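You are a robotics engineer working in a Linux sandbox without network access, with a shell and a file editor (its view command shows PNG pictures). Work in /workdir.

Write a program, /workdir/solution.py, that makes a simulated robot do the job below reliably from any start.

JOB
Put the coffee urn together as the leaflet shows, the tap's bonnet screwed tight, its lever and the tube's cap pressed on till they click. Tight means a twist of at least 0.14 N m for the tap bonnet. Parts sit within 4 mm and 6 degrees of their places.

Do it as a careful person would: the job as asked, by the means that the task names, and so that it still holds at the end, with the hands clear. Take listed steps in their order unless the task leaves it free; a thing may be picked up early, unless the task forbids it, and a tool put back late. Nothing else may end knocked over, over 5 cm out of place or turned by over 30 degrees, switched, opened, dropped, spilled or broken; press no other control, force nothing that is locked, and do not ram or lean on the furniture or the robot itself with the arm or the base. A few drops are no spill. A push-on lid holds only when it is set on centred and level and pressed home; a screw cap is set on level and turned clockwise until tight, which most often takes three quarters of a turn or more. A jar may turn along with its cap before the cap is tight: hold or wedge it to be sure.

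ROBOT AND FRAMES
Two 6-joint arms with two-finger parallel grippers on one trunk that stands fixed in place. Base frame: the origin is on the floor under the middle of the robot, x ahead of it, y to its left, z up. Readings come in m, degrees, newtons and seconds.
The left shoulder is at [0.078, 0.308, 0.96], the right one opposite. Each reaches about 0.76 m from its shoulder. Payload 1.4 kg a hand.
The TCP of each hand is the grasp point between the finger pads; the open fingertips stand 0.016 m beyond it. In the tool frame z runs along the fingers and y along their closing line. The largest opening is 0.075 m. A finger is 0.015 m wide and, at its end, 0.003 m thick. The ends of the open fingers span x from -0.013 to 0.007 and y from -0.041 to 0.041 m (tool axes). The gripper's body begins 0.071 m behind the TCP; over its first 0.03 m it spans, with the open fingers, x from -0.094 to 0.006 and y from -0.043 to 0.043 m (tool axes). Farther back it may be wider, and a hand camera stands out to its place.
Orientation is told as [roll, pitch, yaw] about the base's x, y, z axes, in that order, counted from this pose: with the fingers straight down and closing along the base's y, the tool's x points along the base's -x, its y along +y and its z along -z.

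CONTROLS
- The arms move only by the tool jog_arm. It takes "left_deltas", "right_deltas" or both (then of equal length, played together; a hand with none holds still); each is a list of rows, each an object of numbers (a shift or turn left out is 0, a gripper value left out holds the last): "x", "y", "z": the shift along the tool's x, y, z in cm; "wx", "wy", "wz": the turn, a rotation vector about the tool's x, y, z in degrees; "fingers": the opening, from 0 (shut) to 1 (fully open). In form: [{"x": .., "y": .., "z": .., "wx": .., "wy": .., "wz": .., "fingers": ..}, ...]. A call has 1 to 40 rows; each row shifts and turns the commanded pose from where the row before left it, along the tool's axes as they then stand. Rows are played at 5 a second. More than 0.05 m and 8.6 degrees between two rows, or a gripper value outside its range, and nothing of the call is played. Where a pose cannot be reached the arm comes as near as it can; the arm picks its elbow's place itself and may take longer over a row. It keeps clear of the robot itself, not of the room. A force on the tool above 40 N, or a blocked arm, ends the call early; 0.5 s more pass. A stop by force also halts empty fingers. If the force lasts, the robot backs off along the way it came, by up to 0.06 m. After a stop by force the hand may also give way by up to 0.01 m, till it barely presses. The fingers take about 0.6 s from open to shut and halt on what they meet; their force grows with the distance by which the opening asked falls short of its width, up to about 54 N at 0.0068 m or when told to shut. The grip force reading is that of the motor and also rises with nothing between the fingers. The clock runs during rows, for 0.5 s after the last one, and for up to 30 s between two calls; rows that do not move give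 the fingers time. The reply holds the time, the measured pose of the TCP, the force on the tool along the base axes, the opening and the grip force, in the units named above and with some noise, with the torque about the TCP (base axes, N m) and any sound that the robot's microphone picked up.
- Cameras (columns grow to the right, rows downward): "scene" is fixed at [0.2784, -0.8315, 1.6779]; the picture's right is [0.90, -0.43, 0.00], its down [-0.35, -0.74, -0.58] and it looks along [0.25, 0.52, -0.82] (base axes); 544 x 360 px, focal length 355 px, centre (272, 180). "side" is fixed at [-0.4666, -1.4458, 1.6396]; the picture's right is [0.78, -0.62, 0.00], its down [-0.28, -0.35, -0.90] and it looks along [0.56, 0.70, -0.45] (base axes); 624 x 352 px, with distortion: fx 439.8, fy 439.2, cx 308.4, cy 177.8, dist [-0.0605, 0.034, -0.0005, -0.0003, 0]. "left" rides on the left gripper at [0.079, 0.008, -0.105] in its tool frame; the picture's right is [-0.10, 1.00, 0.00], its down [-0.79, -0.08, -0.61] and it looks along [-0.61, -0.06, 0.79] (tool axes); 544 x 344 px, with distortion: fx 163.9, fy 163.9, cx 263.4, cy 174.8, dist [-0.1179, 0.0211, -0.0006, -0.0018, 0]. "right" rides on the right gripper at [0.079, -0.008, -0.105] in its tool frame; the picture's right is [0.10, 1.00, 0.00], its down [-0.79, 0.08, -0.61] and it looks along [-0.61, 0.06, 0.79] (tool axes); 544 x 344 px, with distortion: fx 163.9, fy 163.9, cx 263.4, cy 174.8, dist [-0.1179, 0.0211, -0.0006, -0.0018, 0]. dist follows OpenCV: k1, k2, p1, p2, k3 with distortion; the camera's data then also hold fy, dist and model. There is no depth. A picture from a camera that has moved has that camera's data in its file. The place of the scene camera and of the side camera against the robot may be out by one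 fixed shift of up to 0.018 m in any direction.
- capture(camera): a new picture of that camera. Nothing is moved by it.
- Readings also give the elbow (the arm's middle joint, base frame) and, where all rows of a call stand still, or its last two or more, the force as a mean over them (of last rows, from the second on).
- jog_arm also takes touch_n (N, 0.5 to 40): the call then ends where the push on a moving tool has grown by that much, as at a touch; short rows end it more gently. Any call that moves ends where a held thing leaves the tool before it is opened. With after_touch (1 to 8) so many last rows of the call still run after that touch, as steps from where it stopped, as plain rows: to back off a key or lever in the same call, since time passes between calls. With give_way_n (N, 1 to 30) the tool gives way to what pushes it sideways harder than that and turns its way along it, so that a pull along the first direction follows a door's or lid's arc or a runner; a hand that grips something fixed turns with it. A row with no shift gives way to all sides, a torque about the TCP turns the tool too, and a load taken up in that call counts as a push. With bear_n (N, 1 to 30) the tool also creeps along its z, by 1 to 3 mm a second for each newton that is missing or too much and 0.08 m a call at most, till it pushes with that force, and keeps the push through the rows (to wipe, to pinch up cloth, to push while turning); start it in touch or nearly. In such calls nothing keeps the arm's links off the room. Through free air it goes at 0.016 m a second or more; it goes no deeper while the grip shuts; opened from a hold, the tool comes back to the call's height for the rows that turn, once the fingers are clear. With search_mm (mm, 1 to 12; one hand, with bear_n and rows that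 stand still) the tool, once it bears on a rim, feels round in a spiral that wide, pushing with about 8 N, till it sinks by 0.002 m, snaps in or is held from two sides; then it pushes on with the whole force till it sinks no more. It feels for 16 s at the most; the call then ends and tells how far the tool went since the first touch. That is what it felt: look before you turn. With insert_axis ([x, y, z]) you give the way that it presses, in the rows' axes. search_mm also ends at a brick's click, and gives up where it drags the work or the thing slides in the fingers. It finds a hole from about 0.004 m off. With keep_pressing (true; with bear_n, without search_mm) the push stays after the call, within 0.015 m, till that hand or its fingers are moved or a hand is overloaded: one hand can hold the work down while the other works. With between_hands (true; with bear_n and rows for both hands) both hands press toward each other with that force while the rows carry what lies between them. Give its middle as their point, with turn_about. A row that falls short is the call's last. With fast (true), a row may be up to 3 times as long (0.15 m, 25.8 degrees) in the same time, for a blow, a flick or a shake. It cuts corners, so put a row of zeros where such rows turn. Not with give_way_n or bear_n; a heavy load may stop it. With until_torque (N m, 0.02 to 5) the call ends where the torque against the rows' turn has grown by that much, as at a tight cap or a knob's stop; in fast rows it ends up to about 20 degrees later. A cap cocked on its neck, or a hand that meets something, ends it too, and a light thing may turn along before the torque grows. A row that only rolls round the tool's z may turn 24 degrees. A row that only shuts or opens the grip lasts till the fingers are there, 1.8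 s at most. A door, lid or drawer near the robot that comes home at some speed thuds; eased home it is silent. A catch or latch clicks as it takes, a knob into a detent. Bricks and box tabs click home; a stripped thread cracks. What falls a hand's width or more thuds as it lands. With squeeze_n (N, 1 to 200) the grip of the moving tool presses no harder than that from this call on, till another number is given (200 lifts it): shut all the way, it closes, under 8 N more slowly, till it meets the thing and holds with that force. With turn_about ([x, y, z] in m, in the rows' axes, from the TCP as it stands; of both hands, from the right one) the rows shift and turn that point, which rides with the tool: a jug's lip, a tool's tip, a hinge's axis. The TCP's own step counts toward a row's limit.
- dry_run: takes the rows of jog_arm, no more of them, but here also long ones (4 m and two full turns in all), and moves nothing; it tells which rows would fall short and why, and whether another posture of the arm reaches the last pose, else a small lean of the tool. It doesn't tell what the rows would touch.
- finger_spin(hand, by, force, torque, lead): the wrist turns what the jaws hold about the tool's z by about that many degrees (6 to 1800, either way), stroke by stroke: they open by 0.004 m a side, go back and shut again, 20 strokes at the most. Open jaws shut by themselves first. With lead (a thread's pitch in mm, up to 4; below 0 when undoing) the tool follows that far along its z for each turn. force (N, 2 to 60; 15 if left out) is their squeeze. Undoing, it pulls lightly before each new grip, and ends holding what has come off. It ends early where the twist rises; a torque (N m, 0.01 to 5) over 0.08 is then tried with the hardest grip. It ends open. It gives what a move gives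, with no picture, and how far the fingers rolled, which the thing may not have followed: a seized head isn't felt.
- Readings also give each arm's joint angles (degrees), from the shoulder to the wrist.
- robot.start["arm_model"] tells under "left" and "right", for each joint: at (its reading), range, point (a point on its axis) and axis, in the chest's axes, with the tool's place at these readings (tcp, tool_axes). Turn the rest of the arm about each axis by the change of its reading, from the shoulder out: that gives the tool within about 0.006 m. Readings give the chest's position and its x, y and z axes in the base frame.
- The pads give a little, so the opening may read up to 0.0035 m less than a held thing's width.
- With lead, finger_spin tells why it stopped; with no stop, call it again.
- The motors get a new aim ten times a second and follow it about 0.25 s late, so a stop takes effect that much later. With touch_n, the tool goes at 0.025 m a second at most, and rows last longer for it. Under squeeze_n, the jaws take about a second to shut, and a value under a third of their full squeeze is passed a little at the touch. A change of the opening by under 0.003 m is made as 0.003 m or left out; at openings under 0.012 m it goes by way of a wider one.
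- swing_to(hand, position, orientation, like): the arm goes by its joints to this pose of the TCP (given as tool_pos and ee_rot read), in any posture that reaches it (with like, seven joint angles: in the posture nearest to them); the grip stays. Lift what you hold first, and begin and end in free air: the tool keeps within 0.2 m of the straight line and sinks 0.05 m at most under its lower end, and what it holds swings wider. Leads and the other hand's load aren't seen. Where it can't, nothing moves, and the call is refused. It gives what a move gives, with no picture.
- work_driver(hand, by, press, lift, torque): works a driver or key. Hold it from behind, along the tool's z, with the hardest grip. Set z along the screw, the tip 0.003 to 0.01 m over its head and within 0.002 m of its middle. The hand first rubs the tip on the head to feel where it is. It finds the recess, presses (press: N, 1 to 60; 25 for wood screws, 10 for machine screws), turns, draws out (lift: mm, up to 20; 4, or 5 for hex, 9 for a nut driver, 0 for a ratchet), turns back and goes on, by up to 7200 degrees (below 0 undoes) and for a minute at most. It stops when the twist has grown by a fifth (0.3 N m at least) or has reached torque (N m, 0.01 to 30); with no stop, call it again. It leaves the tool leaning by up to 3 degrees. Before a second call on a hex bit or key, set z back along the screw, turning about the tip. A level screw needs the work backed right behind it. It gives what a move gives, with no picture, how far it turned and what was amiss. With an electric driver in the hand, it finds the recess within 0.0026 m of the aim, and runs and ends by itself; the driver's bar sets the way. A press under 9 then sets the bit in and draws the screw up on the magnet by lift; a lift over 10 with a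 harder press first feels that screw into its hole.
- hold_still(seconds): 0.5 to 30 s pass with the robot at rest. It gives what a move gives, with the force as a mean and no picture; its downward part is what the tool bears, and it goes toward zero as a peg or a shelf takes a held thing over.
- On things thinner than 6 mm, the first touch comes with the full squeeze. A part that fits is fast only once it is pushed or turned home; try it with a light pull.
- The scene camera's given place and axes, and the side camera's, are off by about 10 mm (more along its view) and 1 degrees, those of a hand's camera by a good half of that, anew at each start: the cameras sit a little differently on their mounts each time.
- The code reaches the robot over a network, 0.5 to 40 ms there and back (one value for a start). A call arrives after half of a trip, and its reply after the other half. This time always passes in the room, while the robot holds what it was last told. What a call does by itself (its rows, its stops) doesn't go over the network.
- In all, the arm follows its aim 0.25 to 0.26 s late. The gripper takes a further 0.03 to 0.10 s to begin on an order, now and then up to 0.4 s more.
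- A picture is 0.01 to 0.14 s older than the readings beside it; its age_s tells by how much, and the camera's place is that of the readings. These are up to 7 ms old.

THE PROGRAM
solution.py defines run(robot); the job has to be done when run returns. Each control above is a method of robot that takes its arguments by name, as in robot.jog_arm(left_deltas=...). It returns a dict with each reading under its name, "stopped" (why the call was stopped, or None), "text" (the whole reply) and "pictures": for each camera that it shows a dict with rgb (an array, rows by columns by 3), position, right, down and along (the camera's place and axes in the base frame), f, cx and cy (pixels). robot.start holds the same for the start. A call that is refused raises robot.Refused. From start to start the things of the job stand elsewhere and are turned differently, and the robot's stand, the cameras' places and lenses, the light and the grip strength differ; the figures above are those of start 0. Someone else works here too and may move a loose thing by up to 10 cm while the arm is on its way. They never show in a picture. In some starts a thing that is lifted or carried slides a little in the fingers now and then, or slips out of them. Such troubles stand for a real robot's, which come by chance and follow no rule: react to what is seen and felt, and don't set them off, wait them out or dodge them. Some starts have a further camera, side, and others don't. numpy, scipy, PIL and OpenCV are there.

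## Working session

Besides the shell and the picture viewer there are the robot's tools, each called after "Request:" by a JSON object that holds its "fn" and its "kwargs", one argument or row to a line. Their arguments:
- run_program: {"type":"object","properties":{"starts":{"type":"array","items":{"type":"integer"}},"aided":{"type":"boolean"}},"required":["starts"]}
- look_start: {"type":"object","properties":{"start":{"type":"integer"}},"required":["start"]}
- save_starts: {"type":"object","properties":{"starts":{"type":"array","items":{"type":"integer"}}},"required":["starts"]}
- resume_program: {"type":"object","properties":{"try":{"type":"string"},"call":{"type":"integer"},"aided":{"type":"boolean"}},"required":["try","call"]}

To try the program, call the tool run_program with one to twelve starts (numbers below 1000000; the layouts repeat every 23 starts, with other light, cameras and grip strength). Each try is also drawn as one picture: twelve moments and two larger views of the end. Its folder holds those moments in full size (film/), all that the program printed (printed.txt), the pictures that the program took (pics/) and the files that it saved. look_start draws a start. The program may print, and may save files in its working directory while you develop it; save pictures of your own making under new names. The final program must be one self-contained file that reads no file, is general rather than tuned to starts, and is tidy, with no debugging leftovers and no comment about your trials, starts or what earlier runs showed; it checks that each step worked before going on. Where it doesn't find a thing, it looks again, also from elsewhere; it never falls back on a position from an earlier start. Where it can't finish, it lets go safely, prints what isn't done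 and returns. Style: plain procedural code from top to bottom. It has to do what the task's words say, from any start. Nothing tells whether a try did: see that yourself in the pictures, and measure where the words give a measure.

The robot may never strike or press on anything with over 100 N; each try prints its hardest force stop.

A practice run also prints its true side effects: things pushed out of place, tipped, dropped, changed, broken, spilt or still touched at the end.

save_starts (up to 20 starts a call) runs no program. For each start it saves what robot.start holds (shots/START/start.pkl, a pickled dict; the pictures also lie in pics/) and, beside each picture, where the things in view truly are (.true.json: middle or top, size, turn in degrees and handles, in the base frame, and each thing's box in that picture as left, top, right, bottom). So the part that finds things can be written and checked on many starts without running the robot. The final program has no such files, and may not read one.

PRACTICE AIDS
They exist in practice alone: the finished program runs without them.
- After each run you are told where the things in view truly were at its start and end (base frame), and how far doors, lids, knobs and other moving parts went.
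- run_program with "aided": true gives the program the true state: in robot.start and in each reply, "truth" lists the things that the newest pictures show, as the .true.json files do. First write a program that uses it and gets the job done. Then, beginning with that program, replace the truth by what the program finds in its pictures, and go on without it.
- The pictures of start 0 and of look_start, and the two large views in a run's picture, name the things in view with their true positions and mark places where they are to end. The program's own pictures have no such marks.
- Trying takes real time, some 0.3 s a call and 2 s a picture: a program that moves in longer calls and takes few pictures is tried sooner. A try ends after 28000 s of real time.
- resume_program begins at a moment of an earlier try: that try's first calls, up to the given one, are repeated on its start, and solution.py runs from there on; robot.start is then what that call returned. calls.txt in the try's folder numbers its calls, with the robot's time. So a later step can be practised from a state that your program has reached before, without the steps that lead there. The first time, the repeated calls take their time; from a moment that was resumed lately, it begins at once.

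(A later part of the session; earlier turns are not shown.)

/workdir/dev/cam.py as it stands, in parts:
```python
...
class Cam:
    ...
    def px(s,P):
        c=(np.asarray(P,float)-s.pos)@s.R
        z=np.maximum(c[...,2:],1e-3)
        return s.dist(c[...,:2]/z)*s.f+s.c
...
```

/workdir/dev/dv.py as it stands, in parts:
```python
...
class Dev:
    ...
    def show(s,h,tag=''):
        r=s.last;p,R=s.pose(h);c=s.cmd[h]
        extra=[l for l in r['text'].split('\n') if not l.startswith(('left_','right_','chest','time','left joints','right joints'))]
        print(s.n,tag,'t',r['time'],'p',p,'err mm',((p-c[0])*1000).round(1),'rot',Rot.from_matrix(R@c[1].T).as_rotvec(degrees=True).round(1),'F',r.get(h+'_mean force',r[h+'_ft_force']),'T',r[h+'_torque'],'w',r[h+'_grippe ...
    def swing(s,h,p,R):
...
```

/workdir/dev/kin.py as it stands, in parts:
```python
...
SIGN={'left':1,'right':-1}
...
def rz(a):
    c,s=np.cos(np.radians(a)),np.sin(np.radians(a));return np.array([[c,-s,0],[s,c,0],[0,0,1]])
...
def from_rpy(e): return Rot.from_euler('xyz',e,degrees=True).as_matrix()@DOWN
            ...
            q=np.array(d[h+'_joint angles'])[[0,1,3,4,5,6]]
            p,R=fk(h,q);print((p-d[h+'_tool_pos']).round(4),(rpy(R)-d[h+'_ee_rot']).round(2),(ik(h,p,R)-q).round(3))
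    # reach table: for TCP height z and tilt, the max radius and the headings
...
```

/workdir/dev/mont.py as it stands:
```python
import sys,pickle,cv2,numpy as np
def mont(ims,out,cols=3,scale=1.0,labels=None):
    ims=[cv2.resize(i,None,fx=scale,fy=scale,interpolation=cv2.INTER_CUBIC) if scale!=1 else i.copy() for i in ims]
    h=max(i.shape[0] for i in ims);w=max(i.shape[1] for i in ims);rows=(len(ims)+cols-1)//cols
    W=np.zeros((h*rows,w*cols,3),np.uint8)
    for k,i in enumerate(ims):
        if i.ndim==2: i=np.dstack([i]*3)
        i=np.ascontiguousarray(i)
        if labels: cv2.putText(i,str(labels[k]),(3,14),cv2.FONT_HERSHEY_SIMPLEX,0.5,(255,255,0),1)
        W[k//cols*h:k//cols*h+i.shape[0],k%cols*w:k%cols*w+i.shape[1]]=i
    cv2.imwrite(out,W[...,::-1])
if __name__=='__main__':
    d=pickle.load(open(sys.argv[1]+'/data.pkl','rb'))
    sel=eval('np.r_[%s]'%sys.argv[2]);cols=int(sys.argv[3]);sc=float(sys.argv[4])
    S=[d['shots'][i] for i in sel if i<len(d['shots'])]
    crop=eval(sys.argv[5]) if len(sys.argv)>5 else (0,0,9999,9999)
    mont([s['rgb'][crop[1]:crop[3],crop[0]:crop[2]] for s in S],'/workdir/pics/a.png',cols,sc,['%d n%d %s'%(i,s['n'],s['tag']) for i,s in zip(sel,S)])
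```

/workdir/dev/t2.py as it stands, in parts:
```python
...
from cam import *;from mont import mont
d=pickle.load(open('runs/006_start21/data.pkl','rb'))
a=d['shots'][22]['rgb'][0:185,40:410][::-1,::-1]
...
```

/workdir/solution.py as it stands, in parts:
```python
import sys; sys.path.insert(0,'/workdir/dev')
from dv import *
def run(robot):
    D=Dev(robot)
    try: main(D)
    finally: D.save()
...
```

View /workdir/pics/a.png

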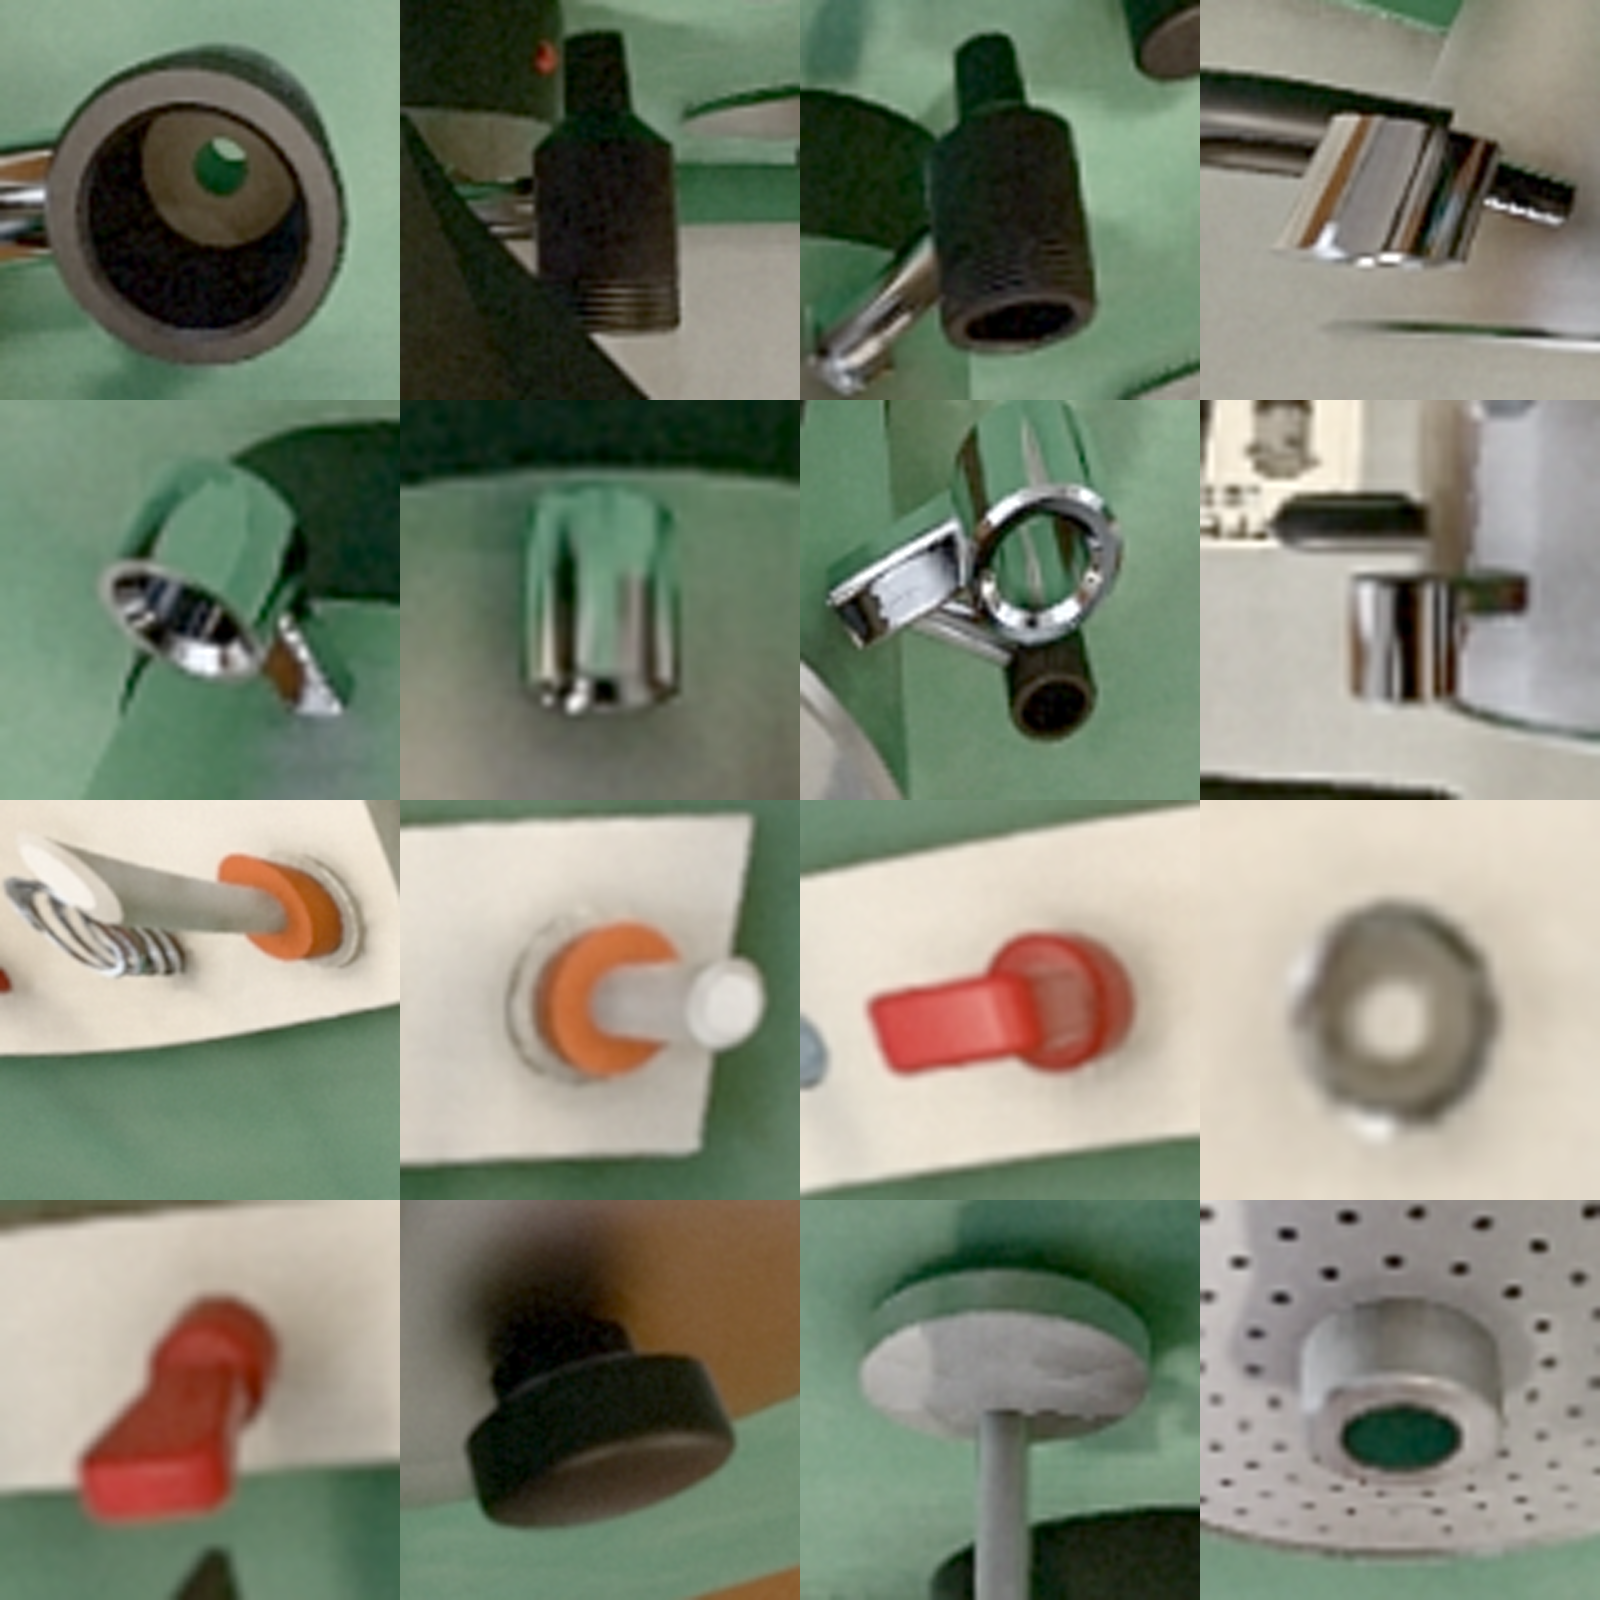

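```bash
cd /workdir; cat > dev/vis.py <<'E'
"""dev version of the edge fitter, with free shape parameters"""
import numpy as np,cv2
from scipy.spatial.transform import Rotation as Rot
from kin import *
from cam import Cam
DARK,PALE,RED,BLUE,ANY=range(5)
CUEW=np.array([[1/3,1/3,1/3],[-1,0,0],[-1,1,0],[0,1.5,-1.5],[0,0,0]])
I3=np.eye(3)
def lathe(prof,cue=None,at=(0,0,0),rings=(),R=I3,skip=()):
    return dict(kind='lathe',prof=np.array(prof,float)/1000,cue=cue,at=np.array(at,float)/1000,R=R,rings=rings,skip=skip)
def cyl(r,z0,z1,**k): return lathe([(0,z0),(r,z0),(r,z1),(0,z1)],**k)
def rod(a,b,r,cue=None):
    a=np.array(a,float);d=np.array(b,float)-a;L=np.linalg.norm(d);d/=L
    x=np.cross(d,[0.3,0.5,0.81]);x/=np.linalg.norm(x)
    return cyl(r,0,L,cue=cue,at=a,R=np.c_[x,np.cross(d,x),d],skip=(1,2))
def box(hx,hy,z0,z1,cue=None,at=(0,0,0),top=False):
    return dict(kind='box',half=np.array([hx,hy,(z1-z0)/2])/1000,at=(np.array(at,float)+[0,0,(z0+z1)/2])/1000,R=I3,cue=cue,top=top)
def part_edges(s,eye,dens):
    "P,T,O,cue in the part's frame; dens = samples per metre (fixed for reproducibility)"
    out=[]
    if s['kind']=='box':
        h=s['half']
        for a in range(3):
            b,c=(a+1)%3,(a+2)%3
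            for sb in(-1,1):
                for sc in(-1,1):
                    fb,fc=sb*eye[b]>h[b],sc*eye[c]>h[c]
                    n=dens(2*h[a]);P=np.zeros((n,3));P[:,a]=h[a]*np.linspace(-.92,.92,n);P[:,b]=sb*h[b];P[:,c]=sc*h[c]
                    O=np.zeros(3);O[b]=sb;O[c]=sc;ok=fb!=fc;cue=s['cue']
                    if s['top'] and ((b==2 and sb>0) or (c==2 and sc>0)): O[2]=-0.5*(fb and fc);ok=True
                    elif s['top']: ok=False
                    out.append((P,I3[a]+0*P,O+0*P,np.full(n,cue),np.full(n,ok)))
        return out
    pr=s['prof'];d=np.diff(pr,axis=0);nn=np.c_[d[:,1],-d[:,0]]/np.linalg.norm(d,axis=1)[:,None]
    rho,th0=np.hypot(eye[0],eye[1]),np.arctan2(eye[1],eye[0])
    def ring(r,z,n2,cue,test):
        n=dens(2*np.pi*r);th=np.arange(n)*2*np.pi/n;u=np.c_[np.cos(th),np.sin(th),0*th]
        P=u*r+[0,0,z];f=lambda m:(m[0]*u+[0,0,m[1]])
        ok=np.ones(n,bool) if test is None else ((eye-P)*f(test[0])).sum(1)*((eye-P)*f(test[1])).sum(1)<0
        out.append((P,np.c_[-u[:,1],u[:,0],0*th],f(n2),np.full(n,cue),ok))
    for r,z,nr,nz,cue in s['rings']: ring(r/1000,z/1000,(nr,nz),cue,None)
    if s['cue'] is None: return out
    for i in range(1,len(pr)-1):
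        if i not in s['skip'] and d[i-1,0]*d[i,1]-d[i-1,1]*d[i,0]>0: ring(*pr[i],nn[i-1]+nn[i],s['cue'],(nn[i-1],nn[i]))
    for i in range(len(d)):
        if nn[i,0]<0.3 or -i in s['skip'] : continue
        c=(nn[i,0]*pr[i,0]-nn[i,1]*(eye[2]-pr[i,1]))/(nn[i,0]*max(rho,1e-6));n=dens(np.linalg.norm(d[i]))
        for sg in(-1,1):
            th=th0+sg*np.arccos(np.clip(c,-1,1));u=np.array([np.cos(th),np.sin(th),0]);k=pr[i]+d[i]*((np.arange(n)+.5)/n)[:,None]
            P=k[:,:1]*u+k[:,1:]*I3[2]
            out.append((P,d[i,0]*u+d[i,1]*I3[2]+0*P,nn[i,0]*u+nn[i,1]*I3[2]+0*P,np.full(n,s['cue']),np.full(n,abs(c)<1)))
    return out
def hidden(s,eye,P):
    "rays from eye to P (part frame) that meet the part before P"
    d=P-eye;L=np.linalg.norm(d,axis=1);end=1-0.0025/L
    if s['kind']=='box':
        d=np.where(np.abs(d)<1e-9,1e-9,d);a=(-s['half']-eye)/d;b=(s['half']-eye)/d
        t0,t1=np.minimum(a,b).max(1),np.maximum(a,b).min(1)
        return (t0<t1)&(t0<end)&(t1>0)
    pr=s['prof'];dp=np.diff(pr,axis=0);dz=np.where(np.abs(d[:,2:])<1e-6,1e-6,d[:,2:])
    t0=(pr[:-1,1]-eye[2])/dz;tk=dp[:,1]/dz
    ax,ay=eye[0]+t0*d[:,:1],eye[1]+t0*d[:,1:2];bx,by=tk*d[:,:1],tk*d[:,1:2]
    A=bx*bx+by*by-dp[:,0]**2;B=ax*bx+ay*by-pr[:-1,0]*dp[:,0];C=ax*ax+ay*ay-pr[:-1,0]**2
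    D=B*B-A*C;ok=D>0;D=np.sqrt(np.abs(D));A=np.where(np.abs(A)<1e-14,1e-14,A);hit=np.zeros(len(P),bool)
    for sg in(-1,1):
        k=(-B+sg*D)/A;t=t0+k*tk
        hit|=(ok&(k>=0)&(k<=1)&(t>0)&(t<end[:,None])).any(1)
    return hit
def edges(parts,pos,R,eye,counts=None,px=3.0,f=164):
    "all edge samples of a thing in the world frame"
    e=(eye-pos)@R;used=[];out=[];it=iter(counts) if counts is not None else None
    for j,s in enumerate(parts):
        el=(e-s['at'])@s['R'];dist=max(np.linalg.norm(el-[0,0,s['prof'][:,1].mean() if s['kind']=='lathe' else 0]),0.05)
        def dens(L):
            n=next(it) if it else int(np.clip(L*f/dist/px,2,90));used.append(n);return n
        if s['cue'] is None and not s.get('rings'): continue
        for P,T,O,c,ok in part_edges(s,el,dens):
            M=R@s['R'];out.append((P@M.T+R@s['at']+pos,T@M.T,O@M.T,c,ok,np.full(len(c),j)))
    return [np.concatenate(x) for x in zip(*out)],used
def visible(things,eye,P,O):
    Q=P+0.0004*O/np.linalg.norm(O,axis=1)[:,None];ok=np.ones(len(P),bool)
    for parts,pos,R in things:
        for s in parts:
            M=R@s['R'];o=R@s['at']+pos;ok[ok]=~hidden(s,(eye-o)@M,(Q[ok]-o)@M)
    return ok
def hand_mask(cam,tool_p,tool_R,w,grow=5):
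    m=np.zeros(cam.rgb.shape[:2],np.uint8)
    hulls=[[(x,s*y,z) for x,y,z in[(0.003,w/2,0.016),(-0.006,w/2,0.016),(0.003,w/2+0.003,0.016),(0.006,w/2+0.026,-0.058),(0.006,w/2,-0.062),(-0.06,w/2,-0.062),(0.006,w/2+0.026,-0.07)]] for s in(-1,1)]
    hulls.append([(x,y,z) for x in(-0.094,0.006) for y in(-0.043,0.043) for z in(-0.064,-0.105)])
    hulls.append([(x,y,z) for x in(-0.05,-0.015) for y in(-0.03,0.03) for z in(-0.1,-0.14)])
    for H in hulls:
        H=np.array(H);H=np.concatenate([np.linspace(a,b,4) for a in H for b in H])
        cv2.fillConvexPoly(m,cv2.convexHull(cam.px(H@tool_R.T+tool_p).astype(np.int32)),1)
    return cv2.dilate(m,np.ones((2*grow+1,)*2,np.uint8))
def normals(cam,P,T,O):
    uv=cam.px(P);t=cam.px(P+1e-4*T/np.linalg.norm(T,axis=1)[:,None])-uv;n=np.c_[t[:,1],-t[:,0]];n/=np.linalg.norm(n,axis=1)[:,None]+1e-12
    n*=np.sign(((cam.px(P+1e-4*O)-uv)*n).sum(1))[:,None];return uv,n
def inview(cam,P,uv,mask):
    c=(P-cam.pos)@cam.R;h,w=cam.rgb.shape[:2]
    ok=(c[:,2]>0.02)&(np.hypot(c[:,0],c[:,1])<2.3*c[:,2])&(uv[:,0]>4)&(uv[:,0]<w-5)&(uv[:,1]>4)&(uv[:,1]<h-5)
    if mask is not None: ok[ok]=mask[uv[ok,1].astype(int),uv[ok,0].astype(int)]==0
    return ok
def measure(img,uv,n,cue,reach):
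    s=np.arange(-reach-1.5,reach+1.6,0.5);t=np.c_[-n[:,1],n[:,0]];prof=0
    for k in(-1,0,1):
        g=((uv+k*t)[:,None]+s[None,:,None]*n[:,None]).astype(np.float32)
        prof=prof+cv2.remap(img,g[...,0],g[...,1],cv2.INTER_CUBIC,borderMode=cv2.BORDER_REPLICATE)/3
    d=prof[:,2:]-prof[:,:-2];s=s[1:-1]
    a=np.where((cue==ANY)[:,None],np.linalg.norm(d,axis=2)/1.7,(d*CUEW[cue][:,None]).sum(2))/(prof.mean((1,2))[:,None]+30)
    pk=(a[:,1:-1]>=a[:,2:])&(a[:,1:-1]>a[:,:-2])
    sc=np.where(pk,np.minimum(a[:,1:-1],0.25)**0.7*np.exp(-0.5*(s[1:-1]/(0.8*reach))**2),0) if False else np.where(pk,np.clip(a[:,1:-1],0,0.25)**0.7*np.exp(-0.5*(s[1:-1]/(0.8*reach))**2),0)
    j=sc.argmax(1)+1;i=np.arange(len(j));l,m,r=a[i,j-1],a[i,j],a[i,j+1]
    off=s[j]+0.25*(l-r)/np.minimum(l-2*m+r,-1e-9)
    return np.where(sc.max(1)>0,off,0),np.where(sc.max(1)>0,m,0)
E
cat > dev/shapes.py <<'E'
from vis import *
S=dict(band_r=86,band_h=40,wall_r=85,rim_r=90,rim_in=84,rim_z=260,tap_x=169,tap_r=16,tap_z0=70,tap_z1=110,spout_r=7,spout_z=42,bore=12,
 br_x=75,br_y=85,ring_r=11,ring_z0=222,ring_z1=248,sock_z0=50,sock_z1=75,sock_r=11,h_y=127,h_x=35,h_z=215,h_r=6,
 board_h=22,cup_r=10.5,cup_z=16,pl_r=4,pl_h=54,boss_r=10.5,boss_h=18,pad_x=11,pad_y=6,tube_r=6,spring_r=8,
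 bon_r=21,bon_h=18,cap_r=15,cap_h=25,foot_r=27.5,foot_h=6,rod_r=4,wash_r=12,wash_z=120,bask_r=70,bask_in=67.5,bask_h=70,bt_r=7,bt_h=70,bt_in=4.5,
 spr_r=72,spr_h=2,hub_r=14,hub_in=9,lid_r=94,lid_z=8,knob_r=16,knob_z0=38,neck_r=9,dome_z=26)
def shapes(S):
    g=type('S',(),S)
    br=(g.br_x,g.br_y,0)
    urn=[cyl(g.band_r,0,g.band_h,cue=DARK,rings=[(g.band_r,g.band_h,0,1,DARK)],skip=(2,)),
         lathe([(0,g.band_h),(g.wall_r,g.band_h),(g.wall_r,g.rim_z-4),(g.rim_r,g.rim_z-3),(g.rim_r,g.rim_z-1),(g.rim_in,g.rim_z),(g.rim_in,50),(0,50)],rings=[(g.rim_r,g.rim_z-2,1,0,ANY)]),
         lathe([(0,g.spout_z),(g.spout_r,g.spout_z),(g.spout_r+1,g.tap_z0-7),(g.tap_r,g.tap_z0),(g.tap_r,g.tap_z1),(g.bore,g.tap_z1),(g.bore,g.tap_z0+4),(0,g.tap_z0+4)],DARK,at=(g.tap_x,0,0),skip=(5,),rings=[(g.bore,g.tap_z1,1,0,DARK)]),
         rod((84,0,82),(g.tap_x-10,0,82),8),
         cyl(g.ring_r,g.ring_z0,g.ring_z1,cue=ANY,at=br),cyl(g.sock_r,g.sock_z0,g.sock_z1,cue=ANY,at=br)]
    for s in(-1,1):
        urn+=[rod((-g.h_x+4,s*g.h_y,g.h_z),(g.h_x-4,s*g.h_y,g.h_z),g.h_r,DARK)]+[rod((k*g.h_x,s*85,g.h_z),(k*g.h_x,s*(g.h_y-4),g.h_z),g.h_r,DARK) for k in(-1,1)]
    return {'coffee urn':urn,
     'tap parts board':[box(110,25,0,g.board_h,PALE,top=True)],
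     'tap plunger':[lathe([(0,0),(8,0),(g.cup_r,5),(g.cup_r,g.cup_z),(0,g.cup_z)],RED,skip=(1,2)),cyl(g.pl_r,g.cup_z,g.pl_h,cue=ANY,skip=(1,))],
     'tap spring':[cyl(g.spring_r,0,16,cue=DARK)],
     'tap lever':[cyl(g.boss_r,0,g.boss_h,cue=RED),box(g.pad_x,g.pad_y,g.boss_h,52,RED)],
     'sight tube':[cyl(g.tube_r,0,175,cue=BLUE)],
     'tap bonnet':[cyl(g.bon_r,0,g.bon_h,cue=DARK)],
     'tube cap':[cyl(g.cap_r,0,g.cap_h,cue=DARK)],
     'pump stem':[cyl(g.foot_r,0,g.foot_h,rings=[(g.foot_r,g.foot_h,1,0,PALE)]),cyl(g.rod_r,g.foot_h,190,cue=ANY,skip=(1,)),cyl(g.wash_r,g.wash_z-3,g.wash_z,rings=[(g.wash_r,g.wash_z,1,0,ANY)])],
     'coffee basket':[lathe([(0,0),(g.bask_r,0),(g.bask_r,g.bask_h),(g.bask_in,g.bask_h),(g.bask_in,3),(0,3)],rings=[(g.bask_r,g.bask_h,1,0,PALE)]),cyl(g.bt_r,3,g.bt_h,rings=[(g.bt_in,g.bt_h,1,0,DARK)])],
     'spreader plate':[cyl(g.spr_r,0,g.spr_h,rings=[(g.spr_r,g.spr_h,1,0,PALE)]),cyl(g.hub_r,g.spr_h,16,rings=[(g.hub_in,16,1,0,DARK)])],
     'urn lid':[lathe([(0,0),(80,0),(80,g.lid_z-1),(g.lid_r,g.lid_z-1),(g.lid_r,g.lid_z),(50,g.dome_z-5),(0,g.dome_z)],rings=[(g.lid_r,g.lid_z,1,0,ANY)]),cyl(g.neck_r,g.dome_z,g.knob_z0),cyl(g.knob_r,g.knob_z0,48,cue=DARK)]}
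def truth_pose(t):
    c=np.array(t['centre'],float);c[2]=t['foot_top_z'][0];y=t['yaw']
    if t['name']=='coffee urn':
        y-=90;c[:2]-=0.0465*np.array([np.cos(np.radians(y)),np.sin(np.radians(y))])
    return c,y
E
cat > dev/ba.py <<'E'
import pickle,sys,itertools;sys.path.insert(0,'/workdir/dev')
from shapes import *
from mont import mont
def prep(s):
    s['C0']=Cam(s);s['img']=cv2.GaussianBlur(s['rgb'].astype(np.float32),(0,0),0.6);s['x']=np.zeros(6);s['mask']=None
    if s['cam'] in SIGN:
        h=s['cam'];r=s['read'];s['mask']=hand_mask(s['C0'],np.array(r[h+'_tool_pos']),from_rpy(r[h+'_ee_rot']),r[h+'_gripper_width'],8)
    s['poses']={n:truth_pose(t) for n,t in s['truth'].items() if n!='leaflet'}
def cam_of(s,x=None):
    x=s['x'] if x is None else x
    return Cam(s,s['C0'].pos+x[:3],Rot.from_rotvec(x[3:]).as_matrix()@s['C0'].R)
def samples(s,SH,only=None):
    C=cam_of(s);things={n:(SH[n],p,rz(y)) for n,(p,y) in s['poses'].items()};out={}
    for n,(parts,p,R) in things.items():
        if only and n not in only: continue
        (P,T,O,cue,ok,j),cnt=edges(parts,p,R,C.pos,f=C.f[0]);uv,nr=normals(C,P,T,O);ok&=inview(C,P,uv,s['mask'])
        ok[ok]=visible(things.values(),C.pos,P[ok],O[ok])
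        if ok.sum(): out[n]=dict(P=P[ok],uv=uv[ok],n=nr[ok],cue=cue[ok],ok=ok,cnt=cnt,j=j[ok])
    return out
def coarse(s,SH,rng=7,st=1.):
    M=samples(s,SH)
    if not M: return
    P,n,cue=[np.concatenate([m[k] for m in M.values()]) for k in('P','n','cue')]
    w=np.concatenate([np.full(len(m['P']),len(m['P'])**-0.5) for m in M.values()])
    g=cv2.GaussianBlur(s['img'],(0,0),1.5);g/=cv2.GaussianBlur(g.mean(2),(0,0),4)[...,None]+30
    gx,gy=cv2.Sobel(g,-1,1,0)/8,cv2.Sobel(g,-1,0,1)/8;C=cam_of(s)
    G=np.array(list(itertools.product(np.arange(-rng,rng+.1,st),repeat=3)));sc=[]
    for ch in np.array_split(G,10):
        Rm=Rot.from_rotvec(ch,degrees=True).as_matrix();Q=np.einsum('nj,kji->kni',P-C.pos,Rm)+C.pos;uv=C.px(Q).astype(np.float32)
        d=cv2.remap(gx,uv[...,0],uv[...,1],1)*n[:,:1]+cv2.remap(gy,uv[...,0],uv[...,1],1)*n[:,1:]
        a=np.where(cue==ANY,np.abs(d).mean(2)*0.5,(d*CUEW[cue]).sum(2));sc.append(np.clip(a,-0.02,0.08)@w)
    b=G[np.concatenate(sc).argmax()];s['x'][3:]=(Rot.from_rotvec(b,degrees=True)*Rot.from_rotvec(s['x'][3:])).as_rotvec()
def meas(s,SH,reach):
    M=samples(s,SH)
    for m in M.values():
        m['off'],m['a']=measure(s['img'],m['uv'],m['n'],m['cue'],reach);m['q']=m['uv']+m['off'][:,None]*m['n'];m['w']=np.clip((m['a']-0.03)/0.08,0,1)
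    return M
def camjac(s,P,n):
    J=[];u0=cam_of(s).px(P)
    for k in range(6):
        x=s['x'].copy();x[k]+=1e-5;J.append(((cam_of(s,x).px(P)-u0)*n).sum(1)/1e-5)
    return np.array(J).T,u0
def fit_cam(s,SH,reaches=(6,4,3,2)):
    for reach in reaches:
        M=meas(s,SH,reach)
        if not M: return
        P,n,q,w=[np.concatenate([m[k] for m in M.values()]) for k in('P','n','q','w')]
        for it in range(4):
            J,u=camjac(s,P,n);r=((q-u)*n).sum(1);W=w/(1+(r/(reach/3))**2);L=np.diag(1/np.array([.01]*3+[.06]*3)**2)
            H=(J.T*W)@J+L;s['x']+=np.linalg.solve(H,(J.T*W)@r-L@s['x'])
    s['H']=H;s['rms']=np.sqrt((W*r*r).sum()/W.sum());s['nin']=W.sum()
def draw(s,SH,k=1.5,crop=None):
    im=cv2.resize(np.clip((s['rgb']/255.)**0.75*255,0,255).astype(np.uint8),None,fx=k,fy=k,interpolation=cv2.INTER_CUBIC)
    for m in samples(s,SH).values():
        for u in m['uv']: cv2.circle(im,tuple(((u+.5)*k*16-8).astype(int)),12,(255,0,255),-1,cv2.LINE_AA,4)
    return im
def load(run,idx=None):
    sh=pickle.load(open(run+'/data.pkl','rb'))['shots'];out=[]
    for i,s in enumerate(sh):
        if idx is None or i in idx: s['id']='%s/%d'%(run[5:8],i);prep(s);out.append(s)
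    return out
if __name__=='__main__':
    SH=shapes(S);L=load('runs/006_start21',[5,6,7,9,12,16])
    for s in L: coarse(s,SH);fit_cam(s,SH);print(s['id'],(s['x'][:3]*1000).round(1),np.degrees(s['x'][3:]).round(1),s['rms'],s['nin'])
    mont([draw(s,SH) for s in L],'pics/a.png',2)
E
time python3 dev/ba.py
```

```text
006/5 [ -7.4 -10.6  -0.5] [ 0.8  0.7 -3.7] 0.5163402644415385 165.3788259720103
006/6 [ -6.9 -10.6  -5. ] [ 1.1  1.  -3.4] 0.5227258199554807 125.50211549908244
006/7 [-5.4 -2.4  0.7] [-0.8  1.3 -3.2] 0.4821877316702164 96.4415200462645
006/9 [-9.7 -4.4 -5.8] [ 1.3  2.7 -2.6] 0.45376984554967176 185.62657962160054
006/12 [-6.8  0.5 -1.6] [ 2.   2.7 -2.1] 0.6242009239834726 160.2175437582979
006/16 [-6.   5.1 -4.9] [ 3.3  0.1 -2.2] 0.6409651563392396 234.20556658852857
real	0m3.413s
user	0m3.241s
sys	0m0.314s
```

View /workdir/pics/a.png

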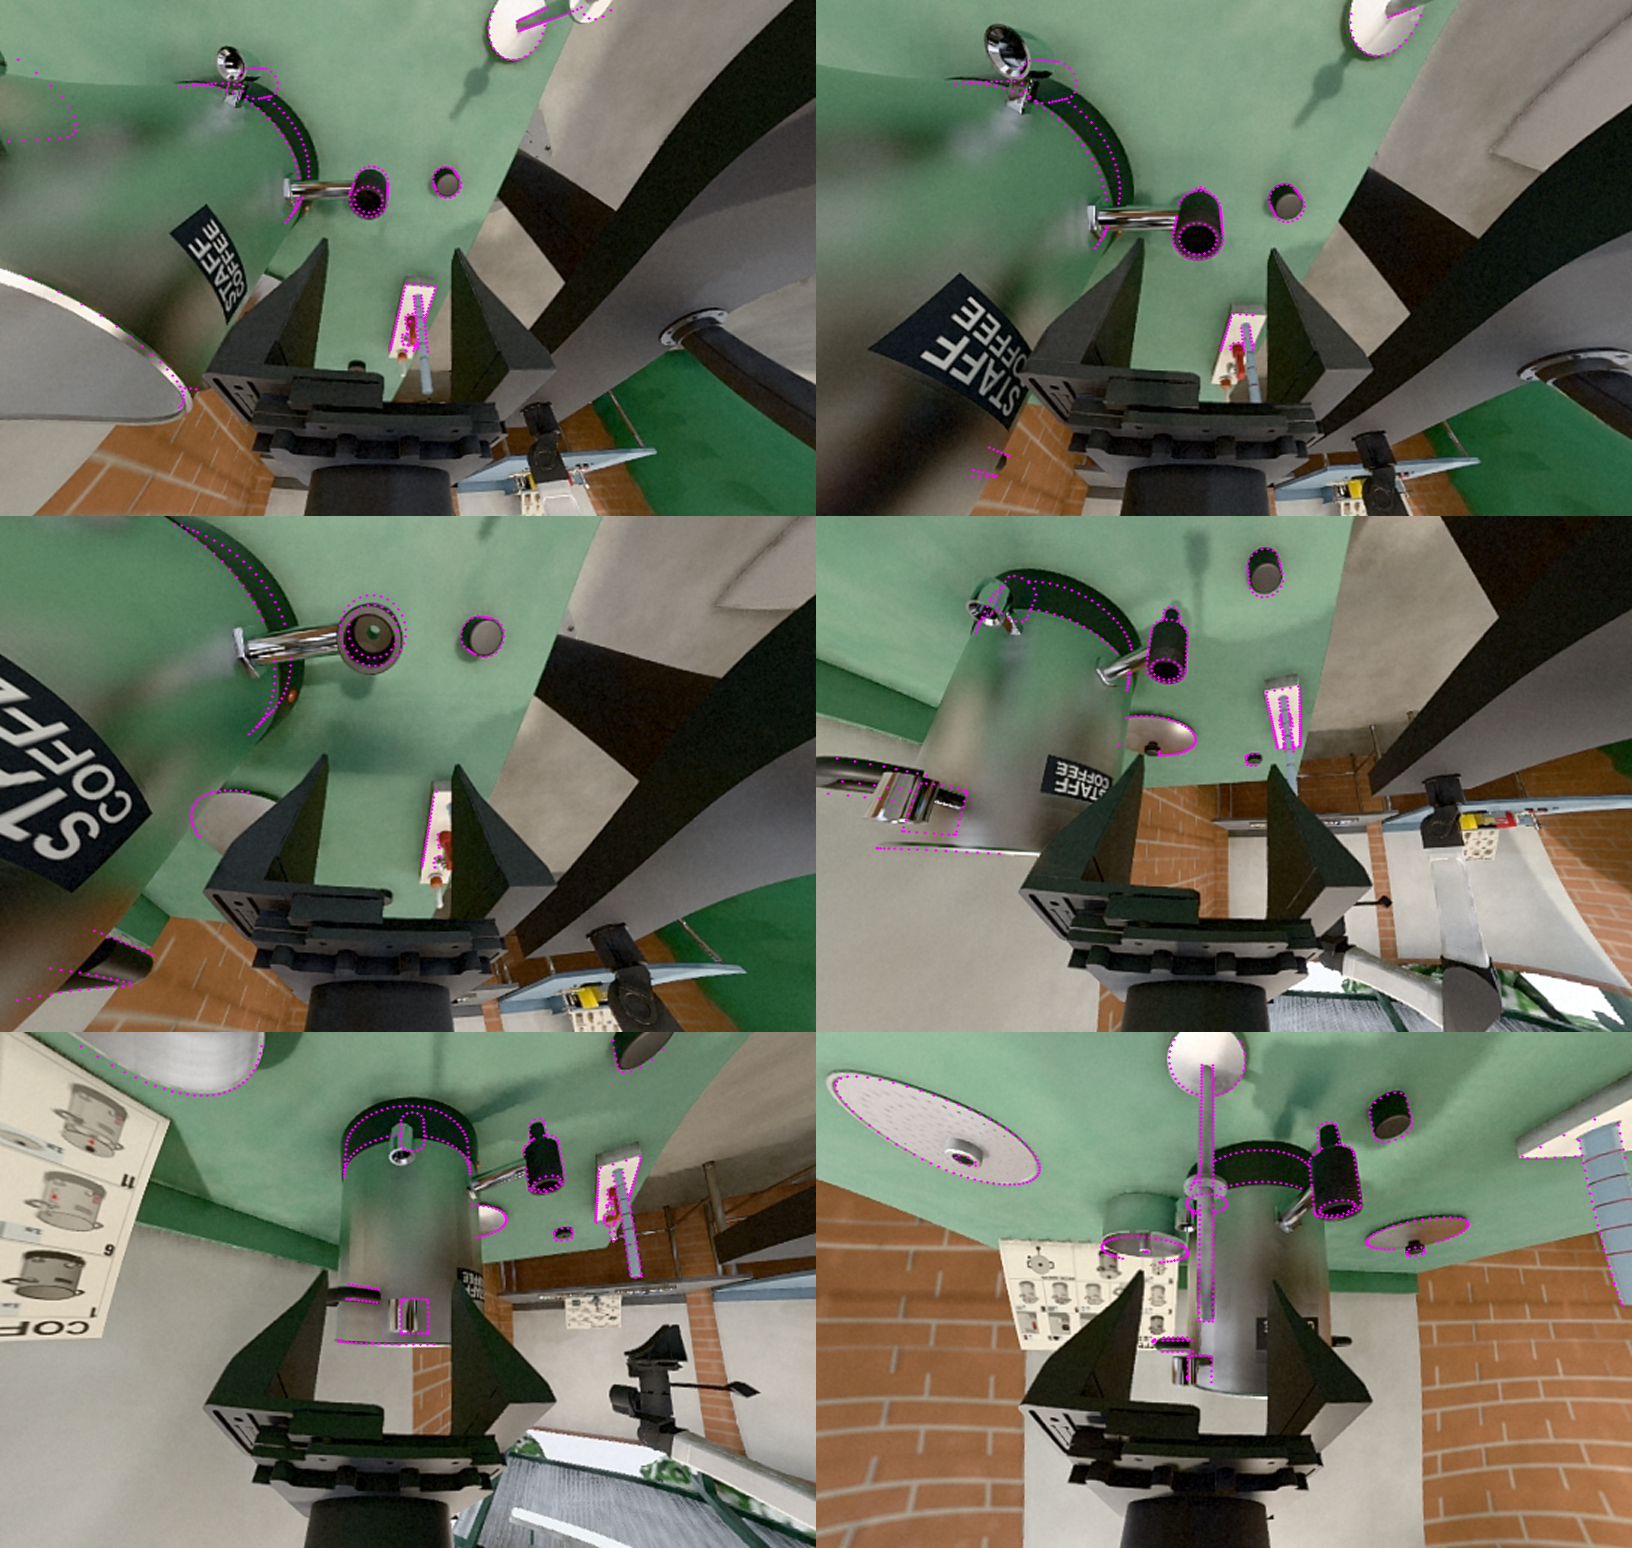

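```bash
cd /workdir; ls; ls dev runs; wc -l dev/*.py; cat dev/kin.py
```

```text
dev
k0.py
pics
runs
shots
solution.py
start0
tab.py
dev:
__pycache__
ba.py
cam.py
dv.py
kin.py
mont.py
shapes.py
t1.py
t2.py
vis.py

runs:
003_start15
004_start0
005_start21
006_start21
007_start10
   65 dev/ba.py
   25 dev/cam.py
   83 dev/dv.py
   68 dev/kin.py
   17 dev/mont.py
   33 dev/shapes.py
   25 dev/t1.py
    6 dev/t2.py
  114 dev/vis.py
  436 total
import numpy as np
from scipy.spatial.transform import Rotation as Rot
SIGN={'left':1,'right':-1}
DOWN=np.diag([-1.,1.,-1.])
LO=np.array([-148,-88,2,-88,2,-118.]);HI=np.array([173,118,175,88,178,118.])
def rx(a):
    c,s=np.cos(np.radians(a)),np.sin(np.radians(a));return np.array([[1,0,0],[0,c,-s],[0,s,c]])
def ry(a):
    c,s=np.cos(np.radians(a)),np.sin(np.radians(a));return np.array([[c,0,s],[0,1,0],[-s,0,c]])
def rz(a):
    c,s=np.cos(np.radians(a)),np.sin(np.radians(a));return np.array([[c,-s,0],[s,c,0],[0,0,1]])
TCP=np.array([0.044,0,0.1663])
def chain(hand,q):
    s=SIGN[hand];Y=rz(-s*q[0])
    p0=np.array([0.06,0.3*s,0.96])
    p1=p0+Y@[0.02,0,0]
    p2=p1+Y@ry(q[1])@[0,0,0.264]
    p3=p2+Y@ry(q[1]+q[2]-90)@[0.245,0,0.06]
    P=Y@ry(q[1]+q[2]+q[3]-180)
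    p4=p3+P@[0,0,-0.074]
    R=P@rx(s*(q[4]-90))@rz(s*q[5])@DOWN
    return [p0,p1,p2,p3,p4,p4+R@TCP],R
def fk(hand,q):
    P,R=chain(hand,q);return P[-1],R
L2=np.hypot(0.245,0.06);A2=np.degrees(np.arctan2(0.06,0.245))
def ik(hand,p,R):
    s=SIGN[hand];W=p-R@TCP-[0.06,0.3*s,0.96]
    yaw=np.degrees(np.arctan2(W[1],W[0]))
    M=rz(-yaw)@R@DOWN
    b=np.degrees(np.arcsin(np.clip(-M[1,2],-1,1)))
    ph=np.degrees(np.arctan2(M[0,2],M[2,2]))
    c=np.degrees(np.arctan2(M[1,0],M[1,1]))
    r=np.hypot(W[0],W[1])-0.02+0.074*np.sin(np.radians(ph));h=W[2]+0.074*np.cos(np.radians(ph))
    d=np.hypot(r,h);k=(d*d-0.264**2-L2**2)/(2*0.264*L2)
    if abs(k)>1: return None
    e=np.arccos(k)
    q1=np.degrees(np.arctan2(r,h)-np.arctan2(L2*np.sin(e),0.264+L2*np.cos(e)))
    q2=np.degrees(e)+A2
    return np.array([-s*yaw,q1,q2,ph+180-q1-q2,90+s*b,s*c])
def margin(hand,p,R):
    q=ik(hand,p,R)
    if q is None: return -99
    return min((q-LO).min(),(HI-q).min(),q[2]-A2-10)
def tool(yaw,pitch=0,roll=0):
    "yaw: heading in which the camera looks; pitch>0: fingers lean that way"
    return rz(yaw)@ry(-pitch)@rx(roll)@DOWN
def rpy(R): return Rot.from_matrix(R@DOWN).as_euler('xyz',degrees=True)
def from_rpy(e): return Rot.from_euler('xyz',e,degrees=True).as_matrix()@DOWN
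if __name__=='__main__':
    import pickle
    for s in [0,1,13]:
        d=pickle.load(open(f'shots/{s}/start.pkl','rb'))
        for h in SIGN:
            q=np.array(d[h+'_joint angles'])[[0,1,3,4,5,6]]
            p,R=fk(h,q);print((p-d[h+'_tool_pos']).round(4),(rpy(R)-d[h+'_ee_rot']).round(2),(ik(h,p,R)-q).round(3))
    # reach table: for TCP height z and tilt, the max radius and the headings
    for z in [0.76,0.8,0.85,0.9,0.95,1.0,1.05,1.1,1.15,1.2]:
        out=[]
        for pitch in [-80,-60,-45,-30,-15,0,15,30,45,60,75,90]:
            best=(0,0)
            for yaw in range(0,181,10):
                for r in np.arange(0.8,0.2,-0.01):
                    if r<best[0]: break
                    if margin('left',np.array([0.06+r,0.3,z]),tool(yaw,pitch))>3:
                        if r>best[0]: best=(r,yaw)
                        break
            out.append('%d:%.2f@%3d'%(pitch,*best))
        print(z,' '.join(out))
```

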